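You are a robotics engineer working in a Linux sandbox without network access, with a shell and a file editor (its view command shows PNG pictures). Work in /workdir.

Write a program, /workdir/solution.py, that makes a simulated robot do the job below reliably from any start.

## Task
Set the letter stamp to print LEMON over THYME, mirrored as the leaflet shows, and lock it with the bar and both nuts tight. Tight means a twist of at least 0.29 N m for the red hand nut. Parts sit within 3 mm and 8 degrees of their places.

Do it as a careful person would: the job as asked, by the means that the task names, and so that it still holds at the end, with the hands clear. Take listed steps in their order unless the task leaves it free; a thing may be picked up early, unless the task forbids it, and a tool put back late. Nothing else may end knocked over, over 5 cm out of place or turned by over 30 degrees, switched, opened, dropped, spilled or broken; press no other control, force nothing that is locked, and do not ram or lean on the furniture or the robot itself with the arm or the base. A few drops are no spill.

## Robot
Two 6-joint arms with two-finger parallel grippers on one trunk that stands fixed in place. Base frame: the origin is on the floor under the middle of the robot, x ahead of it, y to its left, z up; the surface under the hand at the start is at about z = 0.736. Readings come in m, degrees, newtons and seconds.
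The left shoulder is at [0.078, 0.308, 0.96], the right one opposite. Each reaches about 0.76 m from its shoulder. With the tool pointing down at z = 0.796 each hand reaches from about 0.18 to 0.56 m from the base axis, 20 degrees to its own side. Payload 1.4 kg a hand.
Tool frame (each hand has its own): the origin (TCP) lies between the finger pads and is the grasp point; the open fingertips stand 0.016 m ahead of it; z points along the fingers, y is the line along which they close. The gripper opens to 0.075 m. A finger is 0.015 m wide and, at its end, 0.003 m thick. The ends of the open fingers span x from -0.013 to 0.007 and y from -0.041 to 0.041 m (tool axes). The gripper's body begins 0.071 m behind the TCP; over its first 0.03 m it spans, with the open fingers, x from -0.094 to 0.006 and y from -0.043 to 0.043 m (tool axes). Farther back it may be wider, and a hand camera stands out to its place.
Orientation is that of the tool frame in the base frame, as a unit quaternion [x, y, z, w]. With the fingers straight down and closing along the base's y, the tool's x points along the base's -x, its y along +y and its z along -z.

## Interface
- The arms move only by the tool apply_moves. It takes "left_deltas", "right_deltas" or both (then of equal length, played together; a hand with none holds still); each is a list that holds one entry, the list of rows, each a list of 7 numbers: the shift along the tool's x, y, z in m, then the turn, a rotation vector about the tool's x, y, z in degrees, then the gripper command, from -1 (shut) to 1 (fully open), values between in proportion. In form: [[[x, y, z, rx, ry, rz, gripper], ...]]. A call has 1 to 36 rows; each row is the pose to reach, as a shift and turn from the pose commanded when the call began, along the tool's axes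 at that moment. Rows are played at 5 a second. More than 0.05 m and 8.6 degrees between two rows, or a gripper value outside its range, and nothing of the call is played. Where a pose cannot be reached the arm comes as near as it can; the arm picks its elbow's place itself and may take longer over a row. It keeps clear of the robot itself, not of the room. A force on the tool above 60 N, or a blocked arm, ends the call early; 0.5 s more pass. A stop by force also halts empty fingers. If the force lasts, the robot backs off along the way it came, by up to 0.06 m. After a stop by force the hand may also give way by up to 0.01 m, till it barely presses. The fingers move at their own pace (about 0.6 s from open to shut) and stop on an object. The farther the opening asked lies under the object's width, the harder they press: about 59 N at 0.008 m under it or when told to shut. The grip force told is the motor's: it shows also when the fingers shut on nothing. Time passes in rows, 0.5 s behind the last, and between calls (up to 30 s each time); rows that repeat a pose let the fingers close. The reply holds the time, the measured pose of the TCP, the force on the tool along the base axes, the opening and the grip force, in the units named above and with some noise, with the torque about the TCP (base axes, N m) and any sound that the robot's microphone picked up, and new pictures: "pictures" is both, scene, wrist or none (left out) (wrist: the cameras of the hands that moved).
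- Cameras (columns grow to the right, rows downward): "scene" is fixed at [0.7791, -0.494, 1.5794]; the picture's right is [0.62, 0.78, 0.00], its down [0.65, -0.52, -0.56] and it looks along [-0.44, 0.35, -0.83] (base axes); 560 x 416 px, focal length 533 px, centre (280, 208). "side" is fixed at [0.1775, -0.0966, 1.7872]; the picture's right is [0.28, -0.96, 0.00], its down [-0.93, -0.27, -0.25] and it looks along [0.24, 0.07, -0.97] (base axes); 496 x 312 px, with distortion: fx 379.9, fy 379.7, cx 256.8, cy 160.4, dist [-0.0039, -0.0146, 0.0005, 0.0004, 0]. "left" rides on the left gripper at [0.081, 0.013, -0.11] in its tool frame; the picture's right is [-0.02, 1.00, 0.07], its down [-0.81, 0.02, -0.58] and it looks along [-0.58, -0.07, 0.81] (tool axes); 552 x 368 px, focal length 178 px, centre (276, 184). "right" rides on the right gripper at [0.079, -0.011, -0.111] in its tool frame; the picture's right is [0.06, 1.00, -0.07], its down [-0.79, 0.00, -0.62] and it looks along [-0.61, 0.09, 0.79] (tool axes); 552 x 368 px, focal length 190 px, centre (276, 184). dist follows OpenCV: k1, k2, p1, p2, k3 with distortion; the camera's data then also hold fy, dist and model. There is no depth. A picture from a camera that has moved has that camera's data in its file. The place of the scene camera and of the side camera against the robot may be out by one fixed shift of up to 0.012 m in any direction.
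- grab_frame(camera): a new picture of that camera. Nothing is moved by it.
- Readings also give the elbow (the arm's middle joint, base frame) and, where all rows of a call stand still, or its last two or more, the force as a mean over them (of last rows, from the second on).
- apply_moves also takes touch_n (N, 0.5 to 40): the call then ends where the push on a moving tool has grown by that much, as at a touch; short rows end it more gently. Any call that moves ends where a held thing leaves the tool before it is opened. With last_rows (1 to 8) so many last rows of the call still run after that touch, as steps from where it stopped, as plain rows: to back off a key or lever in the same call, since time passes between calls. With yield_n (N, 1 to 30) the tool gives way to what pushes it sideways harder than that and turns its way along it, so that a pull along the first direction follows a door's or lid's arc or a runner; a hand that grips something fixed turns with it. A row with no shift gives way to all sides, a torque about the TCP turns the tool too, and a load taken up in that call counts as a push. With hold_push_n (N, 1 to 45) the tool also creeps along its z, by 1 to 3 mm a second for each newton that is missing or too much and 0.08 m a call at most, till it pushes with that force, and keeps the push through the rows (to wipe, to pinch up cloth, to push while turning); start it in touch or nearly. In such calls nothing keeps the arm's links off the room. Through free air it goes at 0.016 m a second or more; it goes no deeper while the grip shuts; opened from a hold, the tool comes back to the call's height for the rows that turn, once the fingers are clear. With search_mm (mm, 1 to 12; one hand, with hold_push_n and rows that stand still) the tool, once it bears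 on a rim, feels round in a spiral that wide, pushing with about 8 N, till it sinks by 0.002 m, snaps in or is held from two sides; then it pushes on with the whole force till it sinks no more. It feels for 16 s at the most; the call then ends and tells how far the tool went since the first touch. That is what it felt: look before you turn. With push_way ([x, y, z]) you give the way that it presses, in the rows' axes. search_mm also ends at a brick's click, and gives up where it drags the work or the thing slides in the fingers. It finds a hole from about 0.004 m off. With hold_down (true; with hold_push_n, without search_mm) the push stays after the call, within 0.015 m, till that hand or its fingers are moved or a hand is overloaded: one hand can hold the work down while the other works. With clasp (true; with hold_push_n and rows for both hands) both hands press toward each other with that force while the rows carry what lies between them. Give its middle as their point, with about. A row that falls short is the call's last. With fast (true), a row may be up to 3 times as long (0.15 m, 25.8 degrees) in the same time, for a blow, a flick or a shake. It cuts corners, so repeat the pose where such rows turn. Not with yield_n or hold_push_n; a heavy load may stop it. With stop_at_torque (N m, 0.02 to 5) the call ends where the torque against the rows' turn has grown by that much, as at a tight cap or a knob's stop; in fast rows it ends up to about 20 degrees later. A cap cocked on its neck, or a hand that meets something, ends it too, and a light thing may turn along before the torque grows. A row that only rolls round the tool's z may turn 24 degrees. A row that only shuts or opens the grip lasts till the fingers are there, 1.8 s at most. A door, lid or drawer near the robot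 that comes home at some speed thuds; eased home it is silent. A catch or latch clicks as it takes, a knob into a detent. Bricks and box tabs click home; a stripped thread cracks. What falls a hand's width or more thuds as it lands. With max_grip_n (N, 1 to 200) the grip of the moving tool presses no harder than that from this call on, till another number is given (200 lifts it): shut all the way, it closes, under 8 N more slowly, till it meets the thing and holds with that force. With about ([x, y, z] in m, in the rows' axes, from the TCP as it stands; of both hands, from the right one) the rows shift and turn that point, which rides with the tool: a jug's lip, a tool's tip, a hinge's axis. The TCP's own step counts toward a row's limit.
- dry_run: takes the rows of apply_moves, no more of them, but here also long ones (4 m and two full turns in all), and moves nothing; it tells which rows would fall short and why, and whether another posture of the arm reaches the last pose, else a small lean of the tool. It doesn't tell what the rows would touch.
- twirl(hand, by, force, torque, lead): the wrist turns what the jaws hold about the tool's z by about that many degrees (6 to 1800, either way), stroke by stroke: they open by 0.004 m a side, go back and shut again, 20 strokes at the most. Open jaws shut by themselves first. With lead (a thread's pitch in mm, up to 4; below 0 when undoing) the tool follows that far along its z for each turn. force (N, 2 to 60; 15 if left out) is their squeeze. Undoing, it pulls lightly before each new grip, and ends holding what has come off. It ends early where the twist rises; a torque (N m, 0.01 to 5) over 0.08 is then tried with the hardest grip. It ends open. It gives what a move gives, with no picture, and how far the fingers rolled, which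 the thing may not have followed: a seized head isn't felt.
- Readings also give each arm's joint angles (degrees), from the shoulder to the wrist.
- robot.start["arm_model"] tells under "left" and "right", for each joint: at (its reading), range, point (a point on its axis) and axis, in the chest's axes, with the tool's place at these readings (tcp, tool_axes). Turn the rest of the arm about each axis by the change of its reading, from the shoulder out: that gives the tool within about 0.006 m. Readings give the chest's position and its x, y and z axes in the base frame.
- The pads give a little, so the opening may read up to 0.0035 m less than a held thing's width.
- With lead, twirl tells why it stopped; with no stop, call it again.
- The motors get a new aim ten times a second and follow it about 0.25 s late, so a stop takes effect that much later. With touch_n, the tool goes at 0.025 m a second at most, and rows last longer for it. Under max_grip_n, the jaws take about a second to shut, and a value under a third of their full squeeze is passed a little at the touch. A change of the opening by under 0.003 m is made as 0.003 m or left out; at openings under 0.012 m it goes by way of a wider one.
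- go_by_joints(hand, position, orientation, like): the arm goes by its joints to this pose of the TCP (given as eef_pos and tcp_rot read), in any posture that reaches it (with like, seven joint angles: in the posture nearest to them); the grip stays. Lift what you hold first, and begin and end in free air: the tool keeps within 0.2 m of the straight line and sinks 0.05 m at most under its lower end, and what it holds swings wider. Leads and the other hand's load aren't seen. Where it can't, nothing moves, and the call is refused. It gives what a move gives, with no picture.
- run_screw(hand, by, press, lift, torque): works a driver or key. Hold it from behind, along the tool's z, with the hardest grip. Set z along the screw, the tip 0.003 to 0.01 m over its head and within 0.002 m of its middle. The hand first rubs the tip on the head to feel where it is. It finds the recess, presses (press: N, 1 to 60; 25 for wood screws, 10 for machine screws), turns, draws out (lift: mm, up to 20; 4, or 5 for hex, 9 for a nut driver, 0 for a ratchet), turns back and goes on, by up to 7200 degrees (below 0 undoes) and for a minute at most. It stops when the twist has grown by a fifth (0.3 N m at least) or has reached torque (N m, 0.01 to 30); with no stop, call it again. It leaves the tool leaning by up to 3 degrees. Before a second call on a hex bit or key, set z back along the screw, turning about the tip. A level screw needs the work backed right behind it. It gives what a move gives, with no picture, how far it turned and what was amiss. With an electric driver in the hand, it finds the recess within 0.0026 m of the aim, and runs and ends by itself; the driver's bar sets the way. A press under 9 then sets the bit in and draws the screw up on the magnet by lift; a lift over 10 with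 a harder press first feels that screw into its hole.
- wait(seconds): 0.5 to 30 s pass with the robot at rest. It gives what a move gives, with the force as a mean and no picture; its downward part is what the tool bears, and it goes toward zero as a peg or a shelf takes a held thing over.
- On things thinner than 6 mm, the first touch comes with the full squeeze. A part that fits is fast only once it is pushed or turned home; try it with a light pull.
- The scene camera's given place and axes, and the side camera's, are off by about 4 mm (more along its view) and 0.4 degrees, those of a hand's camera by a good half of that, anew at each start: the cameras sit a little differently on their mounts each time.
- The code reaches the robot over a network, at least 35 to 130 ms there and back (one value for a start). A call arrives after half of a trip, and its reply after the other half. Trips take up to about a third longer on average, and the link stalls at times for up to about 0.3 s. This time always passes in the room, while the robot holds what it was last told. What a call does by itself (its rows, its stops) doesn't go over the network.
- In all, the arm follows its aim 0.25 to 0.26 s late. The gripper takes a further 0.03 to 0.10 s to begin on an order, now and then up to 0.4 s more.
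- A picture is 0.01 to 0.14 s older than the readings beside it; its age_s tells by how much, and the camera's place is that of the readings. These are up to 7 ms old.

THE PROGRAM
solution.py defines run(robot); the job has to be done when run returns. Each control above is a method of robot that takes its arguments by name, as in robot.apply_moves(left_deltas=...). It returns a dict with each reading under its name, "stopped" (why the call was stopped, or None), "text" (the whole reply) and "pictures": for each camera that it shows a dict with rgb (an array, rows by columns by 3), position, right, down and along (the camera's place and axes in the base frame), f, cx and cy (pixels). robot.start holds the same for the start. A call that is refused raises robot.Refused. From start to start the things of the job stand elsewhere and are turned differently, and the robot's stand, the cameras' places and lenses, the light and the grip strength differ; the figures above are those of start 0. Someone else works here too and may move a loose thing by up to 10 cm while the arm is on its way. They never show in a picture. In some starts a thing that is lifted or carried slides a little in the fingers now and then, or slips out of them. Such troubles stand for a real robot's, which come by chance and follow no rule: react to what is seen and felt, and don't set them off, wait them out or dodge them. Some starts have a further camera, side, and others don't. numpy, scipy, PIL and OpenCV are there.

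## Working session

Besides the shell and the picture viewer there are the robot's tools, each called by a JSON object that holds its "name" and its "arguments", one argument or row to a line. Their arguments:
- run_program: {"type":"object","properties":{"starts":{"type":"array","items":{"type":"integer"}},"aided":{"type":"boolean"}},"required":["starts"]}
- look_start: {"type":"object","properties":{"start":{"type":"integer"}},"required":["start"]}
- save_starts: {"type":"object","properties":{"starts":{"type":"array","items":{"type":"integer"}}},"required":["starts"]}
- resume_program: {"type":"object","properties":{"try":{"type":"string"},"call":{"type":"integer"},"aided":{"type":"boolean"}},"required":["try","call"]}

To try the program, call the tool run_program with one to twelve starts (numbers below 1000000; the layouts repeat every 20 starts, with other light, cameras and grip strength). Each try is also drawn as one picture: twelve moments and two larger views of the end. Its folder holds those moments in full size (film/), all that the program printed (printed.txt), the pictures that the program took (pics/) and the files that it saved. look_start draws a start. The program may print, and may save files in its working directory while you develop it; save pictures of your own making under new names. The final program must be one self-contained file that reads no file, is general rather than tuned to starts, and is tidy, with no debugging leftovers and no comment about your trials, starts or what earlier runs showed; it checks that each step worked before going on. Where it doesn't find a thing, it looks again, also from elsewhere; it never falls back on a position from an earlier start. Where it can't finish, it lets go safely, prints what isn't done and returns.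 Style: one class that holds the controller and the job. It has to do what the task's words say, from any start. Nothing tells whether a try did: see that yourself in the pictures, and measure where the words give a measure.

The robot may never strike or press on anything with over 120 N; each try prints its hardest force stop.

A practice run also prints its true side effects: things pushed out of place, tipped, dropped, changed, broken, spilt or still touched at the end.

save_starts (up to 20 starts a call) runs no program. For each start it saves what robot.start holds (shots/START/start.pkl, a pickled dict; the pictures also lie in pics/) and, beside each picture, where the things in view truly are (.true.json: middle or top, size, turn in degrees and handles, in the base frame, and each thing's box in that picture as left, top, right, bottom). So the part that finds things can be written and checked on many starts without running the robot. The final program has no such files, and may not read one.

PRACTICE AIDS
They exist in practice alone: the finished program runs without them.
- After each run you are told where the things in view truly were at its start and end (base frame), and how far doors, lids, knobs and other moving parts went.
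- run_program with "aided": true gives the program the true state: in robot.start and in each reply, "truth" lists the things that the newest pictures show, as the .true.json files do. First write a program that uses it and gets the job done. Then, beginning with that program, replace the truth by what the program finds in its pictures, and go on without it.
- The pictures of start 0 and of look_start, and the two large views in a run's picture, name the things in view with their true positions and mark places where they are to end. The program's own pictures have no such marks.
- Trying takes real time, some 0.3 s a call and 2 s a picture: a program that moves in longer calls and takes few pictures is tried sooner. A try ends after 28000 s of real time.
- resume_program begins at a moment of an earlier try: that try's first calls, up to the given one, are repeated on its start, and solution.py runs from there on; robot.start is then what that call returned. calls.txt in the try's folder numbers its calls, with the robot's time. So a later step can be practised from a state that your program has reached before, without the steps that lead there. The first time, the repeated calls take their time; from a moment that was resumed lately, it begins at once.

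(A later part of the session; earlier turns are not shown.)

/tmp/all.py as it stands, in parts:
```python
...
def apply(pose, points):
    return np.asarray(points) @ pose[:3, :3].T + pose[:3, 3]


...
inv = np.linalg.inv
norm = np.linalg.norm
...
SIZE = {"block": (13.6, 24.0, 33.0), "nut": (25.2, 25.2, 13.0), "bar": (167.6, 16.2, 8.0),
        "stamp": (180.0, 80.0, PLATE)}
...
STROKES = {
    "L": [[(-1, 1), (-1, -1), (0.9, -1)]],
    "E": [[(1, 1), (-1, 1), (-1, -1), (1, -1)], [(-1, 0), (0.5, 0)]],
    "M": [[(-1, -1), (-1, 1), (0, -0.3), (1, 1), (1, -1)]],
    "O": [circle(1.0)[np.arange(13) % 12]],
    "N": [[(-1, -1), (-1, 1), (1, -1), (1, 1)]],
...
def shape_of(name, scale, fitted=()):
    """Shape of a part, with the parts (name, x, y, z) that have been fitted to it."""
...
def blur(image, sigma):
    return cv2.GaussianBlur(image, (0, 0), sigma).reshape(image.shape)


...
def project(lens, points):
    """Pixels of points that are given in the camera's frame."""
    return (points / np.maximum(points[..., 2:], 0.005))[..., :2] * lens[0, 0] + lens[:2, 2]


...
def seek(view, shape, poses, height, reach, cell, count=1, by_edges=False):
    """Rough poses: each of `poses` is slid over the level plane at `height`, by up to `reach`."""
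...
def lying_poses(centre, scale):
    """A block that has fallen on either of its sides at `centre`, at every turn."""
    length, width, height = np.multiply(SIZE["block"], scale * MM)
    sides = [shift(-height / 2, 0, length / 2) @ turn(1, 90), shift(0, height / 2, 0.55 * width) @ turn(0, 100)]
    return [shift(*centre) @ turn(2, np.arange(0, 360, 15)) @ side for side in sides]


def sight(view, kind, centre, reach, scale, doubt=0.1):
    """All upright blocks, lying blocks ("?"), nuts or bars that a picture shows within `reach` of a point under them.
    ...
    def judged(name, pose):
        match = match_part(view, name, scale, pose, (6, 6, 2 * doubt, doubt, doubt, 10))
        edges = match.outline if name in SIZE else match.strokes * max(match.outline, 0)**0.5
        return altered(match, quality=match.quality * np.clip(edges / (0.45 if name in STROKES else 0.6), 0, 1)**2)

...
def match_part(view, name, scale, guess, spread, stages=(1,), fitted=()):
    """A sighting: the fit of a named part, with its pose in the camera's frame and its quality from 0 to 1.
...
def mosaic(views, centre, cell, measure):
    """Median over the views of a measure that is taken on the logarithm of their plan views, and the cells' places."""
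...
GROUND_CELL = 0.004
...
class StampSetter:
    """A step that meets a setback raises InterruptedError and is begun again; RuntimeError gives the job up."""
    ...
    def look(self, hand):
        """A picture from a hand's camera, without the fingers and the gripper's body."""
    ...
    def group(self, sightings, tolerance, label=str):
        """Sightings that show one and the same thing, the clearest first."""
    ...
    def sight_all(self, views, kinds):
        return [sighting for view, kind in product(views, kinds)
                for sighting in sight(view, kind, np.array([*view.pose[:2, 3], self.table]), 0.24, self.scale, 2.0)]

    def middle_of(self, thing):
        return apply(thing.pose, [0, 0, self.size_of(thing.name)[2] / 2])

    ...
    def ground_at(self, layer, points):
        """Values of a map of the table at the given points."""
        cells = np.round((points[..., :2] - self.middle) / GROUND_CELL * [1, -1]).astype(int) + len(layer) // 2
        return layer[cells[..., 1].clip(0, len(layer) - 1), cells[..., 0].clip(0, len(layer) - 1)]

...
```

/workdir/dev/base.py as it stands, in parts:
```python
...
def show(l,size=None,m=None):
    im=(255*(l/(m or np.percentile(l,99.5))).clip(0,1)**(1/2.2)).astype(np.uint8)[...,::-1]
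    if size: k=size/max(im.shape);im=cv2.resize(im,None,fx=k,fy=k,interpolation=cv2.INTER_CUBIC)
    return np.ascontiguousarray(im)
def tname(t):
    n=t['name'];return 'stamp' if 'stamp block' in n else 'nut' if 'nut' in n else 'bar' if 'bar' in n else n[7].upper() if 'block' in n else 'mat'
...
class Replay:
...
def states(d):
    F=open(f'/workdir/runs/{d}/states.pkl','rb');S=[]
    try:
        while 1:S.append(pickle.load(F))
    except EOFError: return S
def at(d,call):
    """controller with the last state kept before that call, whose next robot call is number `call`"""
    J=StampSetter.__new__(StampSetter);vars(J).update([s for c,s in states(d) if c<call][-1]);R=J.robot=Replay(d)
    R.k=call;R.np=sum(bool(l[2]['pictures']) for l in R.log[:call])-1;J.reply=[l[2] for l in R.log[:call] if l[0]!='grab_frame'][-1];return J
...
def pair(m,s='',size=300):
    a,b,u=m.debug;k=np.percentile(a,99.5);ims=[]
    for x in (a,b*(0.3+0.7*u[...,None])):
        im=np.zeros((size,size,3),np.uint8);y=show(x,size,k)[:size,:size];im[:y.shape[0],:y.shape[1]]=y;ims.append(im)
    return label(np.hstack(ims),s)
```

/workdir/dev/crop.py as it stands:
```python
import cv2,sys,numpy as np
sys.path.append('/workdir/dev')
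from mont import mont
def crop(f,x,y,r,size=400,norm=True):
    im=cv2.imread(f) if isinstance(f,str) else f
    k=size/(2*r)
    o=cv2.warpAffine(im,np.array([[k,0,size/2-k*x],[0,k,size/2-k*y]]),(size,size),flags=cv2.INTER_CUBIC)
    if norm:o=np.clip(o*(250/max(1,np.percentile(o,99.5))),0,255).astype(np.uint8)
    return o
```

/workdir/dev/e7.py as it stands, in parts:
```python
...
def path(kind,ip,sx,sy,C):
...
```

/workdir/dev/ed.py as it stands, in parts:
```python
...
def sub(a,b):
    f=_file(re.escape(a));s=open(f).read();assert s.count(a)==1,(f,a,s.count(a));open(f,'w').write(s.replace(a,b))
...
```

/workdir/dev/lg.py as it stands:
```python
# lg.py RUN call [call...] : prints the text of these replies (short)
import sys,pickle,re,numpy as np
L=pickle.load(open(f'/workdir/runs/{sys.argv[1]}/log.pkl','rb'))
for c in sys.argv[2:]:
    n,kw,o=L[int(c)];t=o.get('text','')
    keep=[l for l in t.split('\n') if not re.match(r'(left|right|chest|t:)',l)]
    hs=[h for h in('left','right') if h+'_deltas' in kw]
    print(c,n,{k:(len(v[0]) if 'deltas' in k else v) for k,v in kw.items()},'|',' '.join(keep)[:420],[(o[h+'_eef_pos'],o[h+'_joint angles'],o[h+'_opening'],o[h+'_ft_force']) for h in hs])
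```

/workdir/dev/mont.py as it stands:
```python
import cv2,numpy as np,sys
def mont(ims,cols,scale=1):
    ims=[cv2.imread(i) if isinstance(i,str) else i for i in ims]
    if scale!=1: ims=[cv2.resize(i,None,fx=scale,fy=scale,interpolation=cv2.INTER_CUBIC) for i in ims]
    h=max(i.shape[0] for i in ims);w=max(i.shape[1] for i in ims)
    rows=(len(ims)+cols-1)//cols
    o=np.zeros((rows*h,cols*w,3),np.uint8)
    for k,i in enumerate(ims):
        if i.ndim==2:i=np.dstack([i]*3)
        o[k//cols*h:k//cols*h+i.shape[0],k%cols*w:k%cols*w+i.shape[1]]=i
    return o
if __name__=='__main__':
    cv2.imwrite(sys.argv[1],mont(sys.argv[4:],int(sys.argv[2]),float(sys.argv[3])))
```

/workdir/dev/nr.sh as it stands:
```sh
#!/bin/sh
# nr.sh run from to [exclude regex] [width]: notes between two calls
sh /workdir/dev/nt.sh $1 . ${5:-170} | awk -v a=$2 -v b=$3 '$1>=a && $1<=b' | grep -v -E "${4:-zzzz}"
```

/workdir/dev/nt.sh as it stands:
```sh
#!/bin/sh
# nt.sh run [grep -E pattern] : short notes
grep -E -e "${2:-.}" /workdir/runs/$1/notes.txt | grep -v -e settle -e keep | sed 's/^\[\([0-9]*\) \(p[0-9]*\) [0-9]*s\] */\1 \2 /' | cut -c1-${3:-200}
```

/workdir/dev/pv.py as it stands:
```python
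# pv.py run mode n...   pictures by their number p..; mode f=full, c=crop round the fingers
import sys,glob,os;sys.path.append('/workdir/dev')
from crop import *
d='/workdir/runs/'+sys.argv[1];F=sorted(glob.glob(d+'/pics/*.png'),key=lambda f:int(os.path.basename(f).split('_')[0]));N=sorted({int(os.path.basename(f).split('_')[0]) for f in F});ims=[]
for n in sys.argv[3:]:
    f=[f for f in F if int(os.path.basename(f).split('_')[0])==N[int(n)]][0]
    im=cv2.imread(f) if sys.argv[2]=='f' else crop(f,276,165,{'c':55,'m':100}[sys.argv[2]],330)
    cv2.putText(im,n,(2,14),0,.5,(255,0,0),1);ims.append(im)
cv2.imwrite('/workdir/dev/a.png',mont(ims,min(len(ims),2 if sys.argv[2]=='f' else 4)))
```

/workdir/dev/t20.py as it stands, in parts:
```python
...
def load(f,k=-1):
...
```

```bash
cd /workdir && cat dev/t47.py; cat > dev/t52.py <<'E'
exec(open('/workdir/dev/base.py').read())
d='038_start14'
L=pickle.load(open(f'/workdir/runs/{d}/log.pkl','rb'));K=[k for k,l in enumerate(L) if l[2]['pictures']]
S=[s for c,s in states(d) if c>=65][0]
def view(p):
    J=at(d,K[p]);vars(J).update(S);return J,J.look(L[K[p]][1]['camera'])
V=[view(p)[1] for p in range(7,35)];J=view(34)[0]
cl,pl=mosaic(V,np.array([*J.middle,J.table+.008]),GROUND_CELL,standing_out)
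col,_=mosaic(V,np.array([*J.middle,J.table+.008]),GROUND_CELL,lambda t:t)
c=np.array([.651,.256,J.table])
print(J.ground_at(blur(cl,1.5),c),J.limits,J.middle)
ims=[cv2.resize(show(np.exp(col)),(500,500)),cv2.resize(show(np.dstack([blur(cl,1.5)]*3)**2.2,None,.6**2.2),(500,500))]
for p,v in enumerate(V):
    q=apply(inv(v.pose),c);u=project(v.lens,q)
    if 0<u[0]<551 and 0<u[1]<367 and v.clear[int(u[1]),int(u[0])]:
        t=time.time();print(p+7,round(norm(q),2),u.round(),[(round(s.quality,2),(J.middle_of(s)-c)[:2].round(3)) for s in sight(v,'?',c,.02,J.scale,2.0)],round(time.time()-t,2))
cv2.imwrite('/workdir/dev/a.png',mont(ims,2))
E
python3 dev/t52.py
```

```text
# offline look_round on recorded runs
exec(open('/workdir/dev/base.py').read())
QUIET=True
for d in sys.argv[1:]:
    R=Replay(d);J=StampSetter(R);t0=time.process_time();J.look_round()
    T={}
    for l in R.log[:R.k]:
        for t in l[2].get('truth') or []:
            if tname(t)!='mat': T[t['name'],tuple(t['centre'])]=t
    T=list(T.values());s=[t for t in T if tname(t)=='stamp'][0];off=J.middle_of(J.stamp)-s['centre'];o=[];seen=set()
    for th in J.things[1:]:
        c=J.middle_of(th)-off;t=min(T,key=lambda t:norm(c[:2]-t['centre'][:2]));near=norm(c[:2]-t['centre'][:2])<.02
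        good=near and (tname(t)==th.name and abs(wrap(heading(th.pose[:,0])-t['yaw'],SYMMETRY.get(th.name,360)))<15)
        if near: seen.add(id(t))
        if near or th.trust:
            if not good or th.trust<.6: o.append(f"{th.name}:{th.trust:.2f}"+('' if good else f'({tname(t)})' if near else '(F)'))
    print(d,len(J.things),*o,'MISSED',[tname(t) for t in T if id(t) not in seen and t is not s],round(time.process_time()-t0))
0.33900907403055347 [np.float64(0.6578633245327565), np.float64(-0.606), np.float64(0.354)] [ 0.54 -0.13]
9 0.41 [489. 160.] [] 0.13
16 0.25 [341. 141.] [] 0.23
17 0.25 [310. 131.] [] 0.13
18 0.29 [364. 151.] [] 0.25
19 0.28 [418.  38.] [] 0.19
23 0.62 [422. 279.] [] 0.07
26 0.5 [393. 196.] [] 0.13
```

View /workdir/dev/a.png

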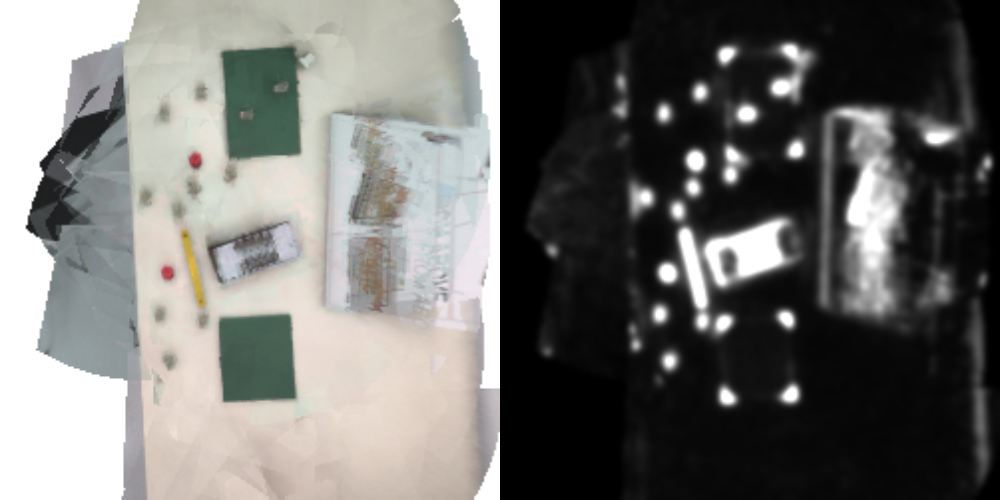

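```bash
cd /workdir && cat > dev/tilts.py <<'E'
import json,glob,os
for d in sorted(glob.glob('/workdir/shots/*'),key=lambda d:int(os.path.basename(d))):
    T={}
    for f in glob.glob(d+'/pics/*.true.json'):
        j=json.load(open(f));j=j if isinstance(j,list) else j.get('things',j)
        for t in j: T[t['name'],tuple(t['centre'])]=t
    print(os.path.basename(d),len(T),[(t['name'],t['centre'],t['tilt']) for t in T.values() if t['tilt']>5],end='; ')
E
python3 dev/tilts.py
```

```text
0 16 []; 1 16 []; 2 16 []; 3 16 [('letter o block', [0.415, 0.087, 0.75], 11)]; 4 16 []; 5 16 []; 6 16 []; 7 16 []; 8 16 []; 9 16 [('letter m block', [0.473, -0.192, 0.756], 15)]; 10 16 []; 11 16 []; 12 16 []; 13 16 []; 14 15 [('letter l block', [0.657, 0.257, 0.742], 90)]; 15 16 []; 16 16 []; 17 16 []; 18 16 []; 19 16 []; 
```

{"name": "save_starts", "arguments": {
  "starts": [34,54,74,21,22,23,24,25,26,27,28,29,30,31,32,33,35,36,37,38]
}}

```text
shots/34: start.pkl, pics/000_scene.true.json, pics/000_right.true.json, pics/000_left.true.json, pics/000_side.true.json
shots/54: start.pkl, pics/000_scene.true.json, pics/000_right.true.json, pics/000_left.true.json, pics/000_side.true.json
shots/74: start.pkl, pics/000_scene.true.json, pics/000_right.true.json, pics/000_left.true.json, pics/000_side.true.json
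shots/21: start.pkl, pics/000_scene.true.json, pics/000_right.true.json, pics/000_left.true.json, pics/000_side.true.json
shots/22: start.pkl, pics/000_scene.true.json, pics/000_right.true.json, pics/000_left.true.json, pics/000_side.true.json
shots/23: start.pkl, pics/000_scene.true.json, pics/000_right.true.json, pics/000_left.true.json, pics/000_side.true.json
shots/24: start.pkl, pics/000_scene.true.json, pics/000_right.true.json, pics/000_left.true.json, pics/000_side.true.json
shots/25: start.pkl, pics/000_scene.true.json, pics/000_right.true.json, pics/000_left.true.json, pics/000_side.true.json
shots/26: start.pkl, pics/000_scene.true.json, pics/000_right.true.json, pics/000_left.true.json, pics/000_side.true.json
shots/27: start.pkl, pics/000_scene.true.json, pics/000_right.true.json, pics/000_left.true.json, pics/000_side.true.json
shots/28: start.pkl, pics/000_scene.true.json, pics/000_right.true.json, pics/000_left.true.json, pics/000_side.true.json
shots/29: start.pkl, pics/000_scene.true.json, pics/000_right.true.json, pics/000_left.true.json, pics/000_side.true.json
shots/30: start.pkl, pics/000_scene.true.json, pics/000_right.true.json, pics/000_left.true.json, pics/000_side.true.json
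shots/31: start.pkl, pics/000_scene.true.json, pics/000_right.true.json, pics/000_left.true.json, pics/000_side.true.json
shots/32: start.pkl, pics/000_scene.true.json, pics/000_right.true.json, pics/000_left.true.json, pics/000_side.true.json
shots/33: start.pkl, pics/000_scene.true.json, pics/000_right.true.json, pics/000_left.true.json, pics/000_side.true.json
shots/35: start.pkl, pics/000_scene.true.json, pics/000_right.true.json, pics/000_left.true.json, pics/000_side.true.json
shots/36: start.pkl, pics/000_scene.true.json, pics/000_right.true.json, pics/000_left.true.json, pics/000_side.true.json
shots/37: start.pkl, pics/000_scene.true.json, pics/000_right.true.json, pics/000_left.true.json, pics/000_side.true.json
shots/38: start.pkl, pics/000_scene.true.json, pics/000_right.true.json, pics/000_left.true.json, pics/000_side.true.json
```

```bash
cd /workdir && python3 dev/tilts.py | sed 's/[0-9]* 16 \[\]; //g'; echo; python3 - <<'E'
import json,glob
for s in (14,34,54,9,29):
    T={}
    for f in glob.glob(f'shots/{s}/pics/*.true.json'):
        j=json.load(open(f));j=j if isinstance(j,list) else j.get('things',j)
        for t in j: T[t['name'],tuple(t['centre'])]=t
    print(s,[(t['name'][:8],t['centre'],t['yaw'],t['size'][0]) for t in T.values() if 'stamp b' in t['name'] or 'letter t' in t['name']])
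E
python3 dev/pv.py 038_start14 f 16 17
```

```text
3 16 [('letter o block', [0.415, 0.087, 0.75], 11)]; 9 16 [('letter m block', [0.473, -0.192, 0.756], 15)]; 14 15 [('letter l block', [0.657, 0.257, 0.742], 90)]; 23 16 [('letter o block', [0.415, 0.087, 0.75], 11)]; 29 16 [('letter m block', [0.474, -0.192, 0.756], 15)]; 34 15 [('letter l block', [0.657, 0.257, 0.742], 90)]; 54 16 [('letter l block', [0.658, 0.253, 0.742], 90)]; 74 16 [('letter l block', [0.657, 0.257, 0.742], 90)]; 
14 [('letter s', [0.549, -0.13, 0.759], -162.0, 0.17), ('letter t', [0.444, 0.191, 0.751], 85.0, 0.013)]
34 [('letter s', [0.549, -0.13, 0.759], -162.0, 0.17), ('letter t', [0.444, 0.191, 0.751], 85.0, 0.013)]
54 [('letter s', [0.549, -0.13, 0.759], -162.0, 0.17), ('letter t', [0.444, 0.191, 0.751], 85.0, 0.013)]
9 [('letter s', [0.55, 0.04, 0.761], 175.0, 0.191), ('letter t', [0.394, -0.329, 0.753], -67.0, 0.014)]
29 [('letter s', [0.55, 0.04, 0.761], 175.0, 0.191), ('letter t', [0.394, -0.329, 0.753], -67.0, 0.014)]
```

View /workdir/dev/a.png

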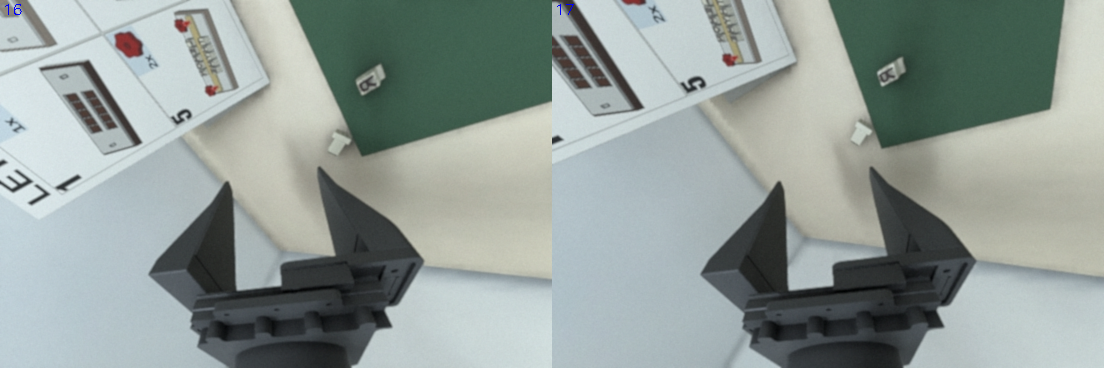

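```bash
cd /workdir && cat > dev/t53.py <<'E'
exec(open('/workdir/dev/base.py').read())
d='038_start14'
L=pickle.load(open(f'/workdir/runs/{d}/log.pkl','rb'));K=[k for k,l in enumerate(L) if l[2]['pictures']]
S=[s for c,s in states(d) if c>=65][0]
R=Replay(d)
def view(p):
    J=StampSetter.__new__(StampSetter);vars(J).update(S);J.robot=R;R.k=K[p];R.np=p-1;J.reply=[l[2] for l in R.log[:K[p]] if l[0]!='grab_frame'][-1];return J,J.look(L[K[p]][1]['camera'])
if __name__=='__main__':
  ims=[]
  for p in range(7,172):
    J,v=view(p);c=np.array([.651,.256,J.table])
    q=apply(inv(v.pose),c);u=project(v.lens,q)
    if 0<u[0]<551 and 0<u[1]<367 and v.clear[int(u[1]),int(u[0])] and norm(q)<.27:
        F=seek(v,shape_of('?',J.scale),lying_poses(c,J.scale)[0],J.table+.0136,.03,.0012,1,True)
        for like,g in F:
            m=match_part(v,'?',J.scale,g,(6,6,.2,.1,.1,10));m2=match_part(v,'?',J.scale,g,(10,10,10,.1,.1,10))
            print(p,np.array([norm(q),like,m.score,m.outline,m.quality,m2.score,m2.outline]),m.tint,(J.middle_of(m2)-c)*1000);ims.append(pair(m,str(p),130))
  cv2.imwrite('/workdir/dev/a.png',mont(ims[:16],4))
E
python3 dev/t53.py | head -16
```

```text
16 [0.25 0.64 0.93 0.65 0.84 0.93 0.66] [-0.09 -0.16] [ 3.41 -0.79  4.17]
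17 [0.25 0.61 0.9  0.61 0.81 0.93 0.63] [-0.1  -0.12] [3.07 1.78 1.06]
37 [0.22 0.37 0.76 0.75 0.69 0.75 0.75] [-0.1  -0.09] [0.15 0.75 7.16]
45 [0.22 0.76 0.94 0.74 0.85 0.96 0.74] [-0.08 -0.16] [-0.84 -0.74  0.18]
70 [0.24 0.68 0.87 0.57 0.78 0.88 0.58] [-0.09 -0.14] [ 2.84  0.4  -1.01]
71 [0.24 0.64 0.81 0.59 0.73 0.82 0.61] [-0.1  -0.14] [ 3.4   3.14 -1.88]
94 [0.26 0.53 0.75 0.41 0.68 0.76 0.41] [-0.11 -0.14] [-0.97 -3.54  4.88]
95 [0.21 0.4  0.44 0.19 0.4  0.43 0.18] [-0.23 -0.27] [-17.06  10.85   6.84]
103 [0.22 0.76 0.86 0.74 0.78 0.87 0.75] [-0.09 -0.16] [-0.7  -1.28  0.44]
129 [0.25 0.61 0.91 0.59 0.82 0.93 0.61] [-0.09 -0.14] [3.05 1.12 3.08]
148 [0.27 0.55 0.8  0.4  0.72 0.8  0.39] [-0.11 -0.14] [-0.78 -4.    4.62]
151 [0.21 0.46 0.4  0.59 0.36 0.61 0.64] [-0.11 -0.1 ] [ 2.26  1.   -0.84]
161 [0.22 0.74 0.93 0.72 0.83 0.95 0.72] [-0.09 -0.16] [-1.92  0.08  1.67]
```

View /workdir/dev/a.png

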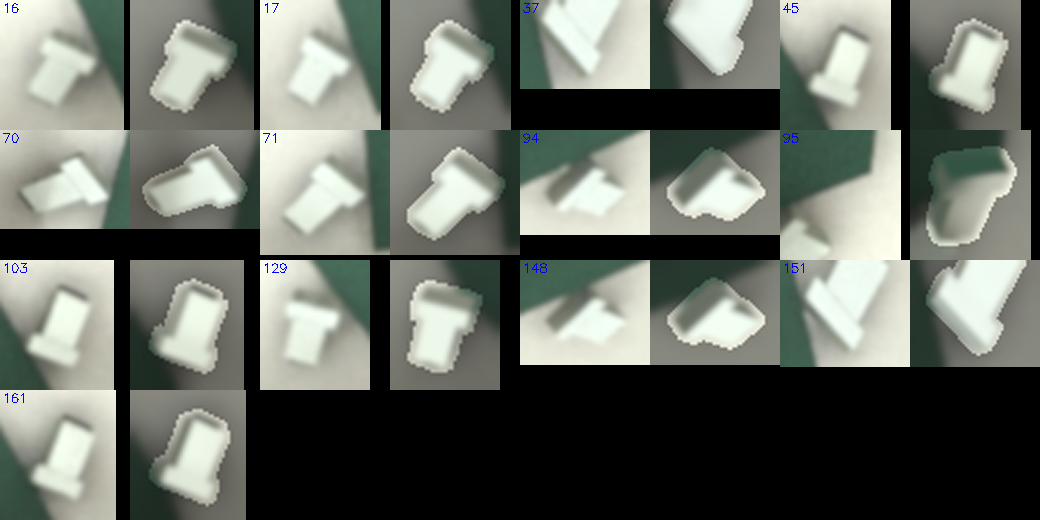

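```bash
cd /workdir && python3 - <<'E'
exec(open('dev/ed.py').read())
sub("edges = match.outline if name in SIZE else match.strokes * max(match.outline, 0)**0.5","edges = match.strokes * max(match.outline, 0)**0.5 / 0.45 if name in STROKES else match.outline / 0.6")
sub("np.clip(edges / (0.45 if name in STROKES else 0.6), 0, 1)**2","np.clip(edges, 0, 1)**2")
E
cat dev/ed.py | head -30
cat > dev/t54.py <<'E'
exec(open('/workdir/dev/base.py').read())
for d in sys.argv[1:]:
    L=pickle.load(open(f'/workdir/runs/{d}/log.pkl','rb'));K=[k for k,l in enumerate(L) if l[2]['pictures']]
    S=[s for c,s in states(d) if c>=60][0];R=Replay(d)
    def view(p):
        J=StampSetter.__new__(StampSetter);vars(J).update(S);J.robot=R;R.k=K[p];R.np=p-1;J.reply=[l[2] for l in R.log[:K[p]] if l[0]!='grab_frame'][-1];return J,J.look(L[K[p]][1]['camera'])
    V=[view(p)[1] for p in range(7,35)];J=view(34)[0];t=time.time()
    T={(t['name'],tuple(t['centre'])):t for l in L[:66] for t in l[2].get('truth') or [] if tname(t)!='mat'}.values()
    ss=J.sight_all(V,['?']);o=[]
    for g in J.group(ss,.008):
        w=sum(0.55*i.quality**3*(0.25/norm(i.local[:3,3]))**4 for i in g);c=J.middle_of(g[0]);n=min(T,key=lambda t:norm(c[:2]-t['centre'][:2]))
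        o.append((round(w,2),len(g),round(g[0].quality,2),tname(n)+str(n['tilt']) if norm(c[:2]-n['centre'][:2])<.03 else c[:2].round(2).tolist()))
    print(d,round(time.time()-t),len(ss),' '.join(f'{a:.2f}/{b}/{c:.2f}{e}' for a,b,c,e in sorted(o,key=lambda o:-o[0])[:8]))
E
(python3 dev/t54.py 038_start14 038_start8 038_start9 038_start10 & python3 dev/t54.py 038_start11 038_start12 038_start13 038_start15; wait)
```

```text
import re,glob
def _file(pat):
    F=[f for f in sorted(glob.glob('/workdir/src/p*.py')) if re.search(pat,open(f).read(),re.M)];assert len(F)==1,(pat,F);return F[0]
def sub(a,b):
    f=_file(re.escape(a));s=open(f).read();assert s.count(a)==1,(f,a,s.count(a));open(f,'w').write(s.replace(a,b))
def method(name,new):
    f=_file(r'^    def '+name+r'\(');s=open(f).read();m=re.search(r'^    def '+name+r'\(.*?(?=\n+    def |\n+    # ---|\n+def |\n+class |\n*\Z)',s,re.S|re.M)
    a,b=s[:m.start()],s[m.end():]
    open(f,'w').write(a+new.strip('\n')+b if new.strip() else a.rstrip('\n')+b)
def function(name,new):
    f=_file(r'^def '+name+r'\(');s=open(f).read();m=re.search(r'^def '+name+r'\(.*?(?=\n+[^\s]|\n*\Z)',s,re.S|re.M)
    a,b=s[:m.start()],s[m.end():]
    open(f,'w').write(a+new.strip('\n')+b if new.strip() else a.rstrip('\n')+b)
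038_start11 33 47 1.18/5/0.74[0.5, -0.18] 1.07/4/0.77[0.43, -0.17] 1.07/3/0.76[0.45, -0.14] 0.69/3/0.63[0.47, -0.15] 0.69/3/0.61stamp0 0.65/2/0.70[0.49, -0.17] 0.53/2/0.72[0.48, -0.22] 0.50/2/0.65stamp0
038_start12 30 27 0.61/3/0.69[0.51, 0.06] 0.40/1/0.70[0.5, -0.01] 0.39/2/0.60stamp0 0.37/2/0.65stamp0 0.36/1/0.76stamp0 0.35/2/0.60[0.5, 0.06] 0.33/2/0.60stamp0 0.33/2/0.60[0.54, 0.0]
038_start13 29 8 0.52/1/0.85[0.61, 0.34] 0.39/1/0.76[0.54, 0.09] 0.28/1/0.62[0.54, 0.09] 0.18/1/0.58stamp0 0.18/1/0.50[0.49, 0.04] 0.16/1/0.55stamp0 0.12/1/0.52[0.61, 0.31] 0.12/1/0.50stamp0
038_start15 28 40 1.30/6/0.80[0.49, -0.09] 1.13/3/0.82[0.46, -0.03] 0.81/4/0.69stamp0 0.58/3/0.75[0.52, -0.08] 0.57/2/0.73[0.48, -0.07] 0.55/3/0.65stamp0 0.43/2/0.72[0.52, -0.06] 0.42/2/0.76[0.5, -0.01]
038_start14 30 38 0.91/3/0.83L90 0.88/4/0.79[0.57, -0.11] 0.64/3/0.64stamp0 0.47/4/0.66[0.52, -0.16] 0.35/3/0.67[0.58, -0.14] 0.35/1/0.64[0.52, -0.12] 0.33/2/0.69[0.51, -0.13] 0.25/1/0.70[0.57, -0.1]
038_start8 31 14 0.38/1/0.71A0 0.30/2/0.68[0.53, -0.13] 0.27/1/0.60stamp0 0.27/2/0.55[0.53, -0.11] 0.25/2/0.54[0.49, -0.13] 0.15/1/0.55stamp0 0.14/1/0.53stamp0 0.12/1/0.53[0.52, -0.06]
038_start9 31 29 0.49/2/0.75[0.58, 0.01] 0.48/3/0.64[0.58, 0.01] 0.34/1/0.78stamp0 0.31/2/0.59[0.53, 0.01] 0.29/1/0.80[0.5, 0.05] 0.29/1/0.68[0.56, 0.01] 0.27/2/0.72[0.59, 0.06] 0.23/1/0.66[0.62, 0.19]
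038_start10 31 31 0.90/5/0.64[0.48, -0.08] 0.84/2/0.77[0.43, -0.13] 0.77/4/0.72[0.43, -0.08] 0.63/2/0.77[0.49, -0.08] 0.53/2/0.63stamp0 0.40/3/0.64stamp0 0.36/1/0.77[0.5, -0.12] 0.34/1/0.69[0.5, -0.12]
```

```bash
cd /workdir && grep -h "nut seen\|letter not read" runs/038_*/notes.txt | cut -c1-100; sh dev/nr.sh 038_start10 1302 1436 "confirm" 130 | cut -c1-125; sh dev/nr.sh 038_start10 540 570 "confirm|stamp" 130
```

```text
[421 p115 746s]   letter not read None
[712 p186 1194s]   nut seen [[0.77 [-2 -0.62 7.8]]]
[1301 p337 2088s]   nut seen [[0.77 [0.12 0.89 6.3]]]
[256 p79 429s]   letter not read None
[1032 p272 1530s]   nut seen [[0.76 [-1.5 -0.21 7.3]]]
[1081 p294 1576s]   nut seen [[0.74 [-0.94 -0.55 7]]]
[1405 p367 2084s]   nut seen [[0.76 [0.04 -0.46 5.6]]]
[189 p64 358s]   letter not read None
[690 p185 1095s]   nut seen [[0.75 [-0.41 1.5 7.2]]]
[905 p236 1446s]   nut seen [[0.77 [-3.8 -0.95 8.7]]]
[708 p192 1134s]   nut seen [[0.74 [-1.3 -0.26 6.7]]]
[973 p256 1543s]   nut seen [[0.76 [-0.89 -0.17 6.9]]]
[587 p164 1097s]   nut seen [[0.75 [-1.3 3.4 10.1]]]
[748 p196 1453s]   nut seen [[0.74 [-1.3 -0.1 7.8]]]
1306 p338 stamp [0.57 0.57] 1 [-1.3 -1.7 1.8 0.63 0.93 -0.01]
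1310 p339 stamp [0.6 0.6] 0.75 [1.9 0.03 1 0.11 -0.54 -0.34]
1315 p339 touch 5.29 pressed 4.29 [-3.5 3 15.2]
1318 p340 stamp [0.11 0.64] 0.58 [5.2 -6.9 2.1 -0.56 0.2 3.7]
1323 p341 stroke False 90 0.01 24 [4.6 -2.8 5.2] true [0.9, 0.9, 4.8] yaw -20 tilt 0[(105.0, 0)][]
1330 p342 stroke False 90 -0.03 24 [3 -3.7 3.9] true [-0.3, 0.2, 4.8] yaw 161 tilt 0[(105.0, 0)][]
1337 p343 stroke False 90 0.06 23.9 [3.4 -2.2 3.1] true [-0.1, -0.0, 3.8] yaw -18 tilt 0[(104.0, 0)][]
1344 p344 stroke False 90 0.02 23.9 [4 -3.6 4.1] true [-0.3, 0.2, 3.8] yaw 162 tilt 0[(105.0, 0)][]
1351 p345 stroke False 90 0.02 24 [3.2 -2.6 3.1] true [-0.3, 0.2, 2.8] yaw -17 tilt 0[(105.0, 0)][]
1356 p345 SETBACK the grip missed the nut
1362 p346 stamp [0.57 0.58] 0.98 [4.1 4.6 1.8 0.86 -0.18 -0.4]
1366 p347 stamp [0.67 0.67] 0.64 [1.4 -0.68 1.2 0.39 -0.6 -0.25]
1371 p347 touch 3.19 pressed 2.19 [4.8 -3.5 14.5]
1372 p347 touch 3.04 pressed 7.04 [3 -1.8 19.7]
1375 p348 stamp [0.16 0.53 0.5] 0.57 [6.9 -9.4 0.46 -0.25 0.21 5]
1380 p349 stroke False 90 0.09 24.1 [2.2 -2.6 5.4] true [-0.8, 0.1, 2.8] yaw 168 tilt 0[(109.0, 0)][]
1387 p350 stroke True -42.46 0 24.1 [5.6 -4.5 3] true [0.1, -0.3, 2.8] yaw 121 tilt 0[(109.0, 0)][]
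1388 p350 step -38.46 0.04 [-6.6 6.6 2.6] [-0.3 -1.4 -0.2]
1390 p351 stroke False 90 0.01 23.9 [4 -2.5 0.2] true [0.4, 0.7, 1.8] yaw -7 tilt 0[(109.0, 0)][]
1397 p352 stroke False 90 -0.05 23.9 [2.4 -2.2 6.8] true [0.1, -0.3, 1.8] yaw 178 tilt 0[(109.0, 0)][]
1404 p353 stroke False 90 -0.07 23.6 [5 -2.8 3.6] true [0.4, 0.7, 0.8] yaw -0 tilt 0[(109.0, 0)][]
1411 p354 stroke False 90 0 23.7 [3.1 -2.9 4.9] true [0.1, -0.3, 0.8] yaw -177 tilt 0[(109.0, 0)][]
1418 p355 stroke True 84.86 0 24.1 [-5.6 7.1 0.1] true [-0.8, 0.1, 0.8] yaw 8 tilt 0[(109.0, 0)][]
1419 p355 step 88.86 0.21 [2.4 -3.9 3.2] [0.3 -0.3 1.3]
1420 p355 step 92.86 0.22 [-0.5 1.3 0.1] [-0.8 -0.6 2.8]
1421 p355 step 96.86 0.35 [3.6 -4.6 3.4] [-0.5 -0.8 0.4]
1422 p355 step 100.86 0.4 [3.9 -4.9 2.1] [-1 -0.6 0.9]
1430 p356 stroke True -87.96 0 23.7 [5.2 -3.1 2.8] true [-0.5, -0.2, 0.8] yaw -5 tilt 0[(108.0, 0)][]
1431 p356 step -83.96 0.18 [-4.5 4 9.3] [0.3 -0.5 -0.5]
1432 p356 step -79.96 0.43 [-5.5 5.7 8.3] [-0.9 0 0.1]
1436 p357 TIGHT 0.43 true [-0.2, -0.5, 0.8] yaw -6 tilt 0[(107.0, 0)][]
541 p142 near bar 0.02 [[bar 0.8]]
541 p142 at (-5,9,2;1)
541 p142 plan bar right cost 1.52 take 1.3 grip 59 slack 0 tilt 13.99 direct
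549 p144 touch 2.47 pressed 7.47 [4.1 5.2 12.7]
553 p145 grip 15.1 15.7 58 [1.7 0 1.6]
554 p145 SETBACK the load slipped out
554 p145 DROPPED bar
557 p146 near bar 0.02 [[bar 0.8]]
557 p146 at (-5,8,2;1)
557 p146 plan bar right cost 1.52 take 1.3 grip 59 slack 0 tilt 13.98 direct
565 p148 touch 2.61 pressed 7.61 [0.5 1.3 14.4]
569 p149 grip 15.1 15.7 58 [-0.69 0 1.7]
```

```bash
cd /workdir && python3 dev/lg.py 038_start10 1347 1348 1349 1350 1352 1353 1354 1355 1356 1357| cut -c1-200; python3 dev/lg.py 038_start10 553 554 569 570 | cut -c1-300
```

```text
1347 apply_moves {'left_deltas': 18, 'fast': True} |  [([0.3621, 0.0352, 0.8221], [34.7, 35.0, 0.0, 95.7, 47.6, 89.4, 84.7], 0.0409, [5.8, -4.6, -1.9])]
1348 apply_moves {'left_deltas': 4, 'fast': True} |  [([0.3636, 0.0351, 0.8002], [34.6, 37.3, 0.0, 97.4, 43.5, 89.3, 85.4], 0.0409, [-3.1, 0.6, 3.0])]
1349 apply_moves {'left_deltas': 2, 'fast': True} |  [([0.3649, 0.0346, 0.7996], [34.5, 37.4, 0.0, 97.5, 43.0, 89.2, 85.4], 0.0241, [2.5, -2.3, 6.0])]
1350 apply_moves {'left_deltas': 32, 'fast': False, 'stop_at_torque': 0.25} |  [([0.3651, 0.0356, 0.7987], [47.1, 37.5, 0.0, 97.5, 42.3, 90.1, -81.1], 0.024, [3.2, -2.6, 3.1])]
1352 apply_moves {'left_deltas': 1, 'fast': True} |  [([0.3659, 0.037, 0.7985], [47.1, 37.5, 0.0, 97.6, 42.2, 90.5, -81.2], 0.024, [3.7, -3.6, 8.3])]
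1353 apply_moves {'left_deltas': 2, 'fast': True} |  [([0.3652, 0.0402, 0.7981], [47.0, 37.5, 0.0, 97.8, 42.6, 90.9, -81.0], 0.0399, [-4.7, 4.5, 5.9])]
1354 apply_moves {'left_deltas': 18, 'fast': True} |  [([0.363, 0.0357, 0.8214], [34.6, 35.2, 0.0, 95.6, 47.5, 89.3, 84.5], 0.04, [3.2, -2.4, -1.2])]
1355 apply_moves {'left_deltas': 4, 'fast': True} |  [([0.3586, 0.0359, 0.8119], [34.3, 35.7, 0.0, 97.4, 45.6, 87.9, 85.2], 0.0396, [-0.7, 5.1, 26.9])]
1356 apply_moves {'left_deltas': 2, 'fast': True} |  [([0.3593, 0.0327, 0.8141], [34.2, 35.3, 0.0, 97.7, 44.8, 87.0, 85.3], 0.0, [4.7, -1.2, 11.1])]
1357 apply_moves {'left_deltas': 3, 'fast': True} |  [([0.3553, 0.0368, 0.825], [34.1, 33.9, 0.0, 97.4, 47.6, 87.0, 85.3], 0.0, [0.6, -1.1, -3.4])]
553 apply_moves {'right_deltas': 2, 'fast': True} |  [([0.3278, 0.1276, 0.7644], [58.7, 62.6, 0.0, 57.9, 48.2, 85.5, -26.2], 0.0151, [2.9, 4.9, 1.8])]
554 apply_moves {'right_deltas': 6, 'fast': True} | stopped in row 6 (right hand): the held thing left the tool; the commanded pose is now the measured one [([0.3273, 0.1259, 0.829], [58.6, 59.1, 0.0, 49.8, 60.7, 85.5, -26.3], 0.0, [0.6, 1.7, -0.2])]
569 apply_moves {'right_deltas': 2, 'fast': True} |  [([0.3217, 0.126, 0.764], [59.2, 61.5, 0.0, 60.2, 47.5, 85.1, -29.0], 0.0151, [-1.9, -1.9, 1.1])]
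570 apply_moves {'right_deltas': 6, 'fast': True} |  [([0.3212, 0.1265, 0.8294], [59.3, 57.2, 0.0, 53.2, 58.8, 85.0, -29.1], 0.0151, [0.5, -1.6, -4.9])]
```

```bash
cd /workdir && python3 - <<'E'
import pickle,glob,os
for d in sorted(glob.glob('runs/0[23]*')):
    try: L=pickle.load(open(d+'/log.pkl','rb'));L[0][2]
    except Exception: continue
    for k,l in enumerate(L):
        if l[2].get('stopped') and 'left the tool' in l[2]['stopped']:
            h='left' if 'left_deltas' in l[1] else 'right'
            j=k-1
            while j>0 and (L[j][0]=='grab_frame' or L[j][2][h+'_grasp_force']>20): j-=1
            print(os.path.basename(d),k,len(L),'calls since grip',k-j-1,l[2]['stopped'][:18],len(l[1][h+'_deltas'][0]),l[2][h+'_eef_pos'],L[j+1][2][h+'_eef_pos'],L[j+1][2][h+'_opening'])
E
```

```text
Traceback (most recent call last):
  File "<stdin>", line 10, in <module>
KeyError: 'right_eef_pos'
```

```bash
cd /workdir && cat > dev/slips.py <<'E'
import pickle,glob,os,sys
for d in sorted(glob.glob('/workdir/runs/'+sys.argv[1])):
    try: L=pickle.load(open(d+'/log.pkl','rb'));L[0][2]
    except Exception: continue
    for k,l in enumerate(L):
        if l[0]=='apply_moves' and l[2].get('stopped') and 'left the tool' in l[2]['stopped']:
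            h='left' if 'left_deltas' in l[1] else 'right'
            j=k-1
            while j>0 and (L[j][0]=='grab_frame' or L[j][2][h+'_grasp_force']>20): j-=1
            print(os.path.basename(d),k,len(L),'calls since grip',k-j-1,l[2]['stopped'][:18],len(l[1][h+'_deltas'][0]),l[2][h+'_eef_pos'],L[j+1][2].get(h+'_eef_pos'),L[j+1][2].get(h+'_opening'))
E
python3 dev/slips.py '0[23]*'
```

```text
029_start0 336 617 calls since grip 4 stopped in row 2 ( 4 [0.3713, -0.1487, 0.8214] None None
032_start4 822 1124 calls since grip 1 stopped in row 6 ( 6 [0.5309, -0.1721, 0.8187] [0.5331, -0.1729, 0.7509] 0.0169
038_start10 554 1442 calls since grip 1 stopped in row 6 ( 6 [0.3273, 0.1259, 0.829] [0.3278, 0.1276, 0.7644] 0.0151
```

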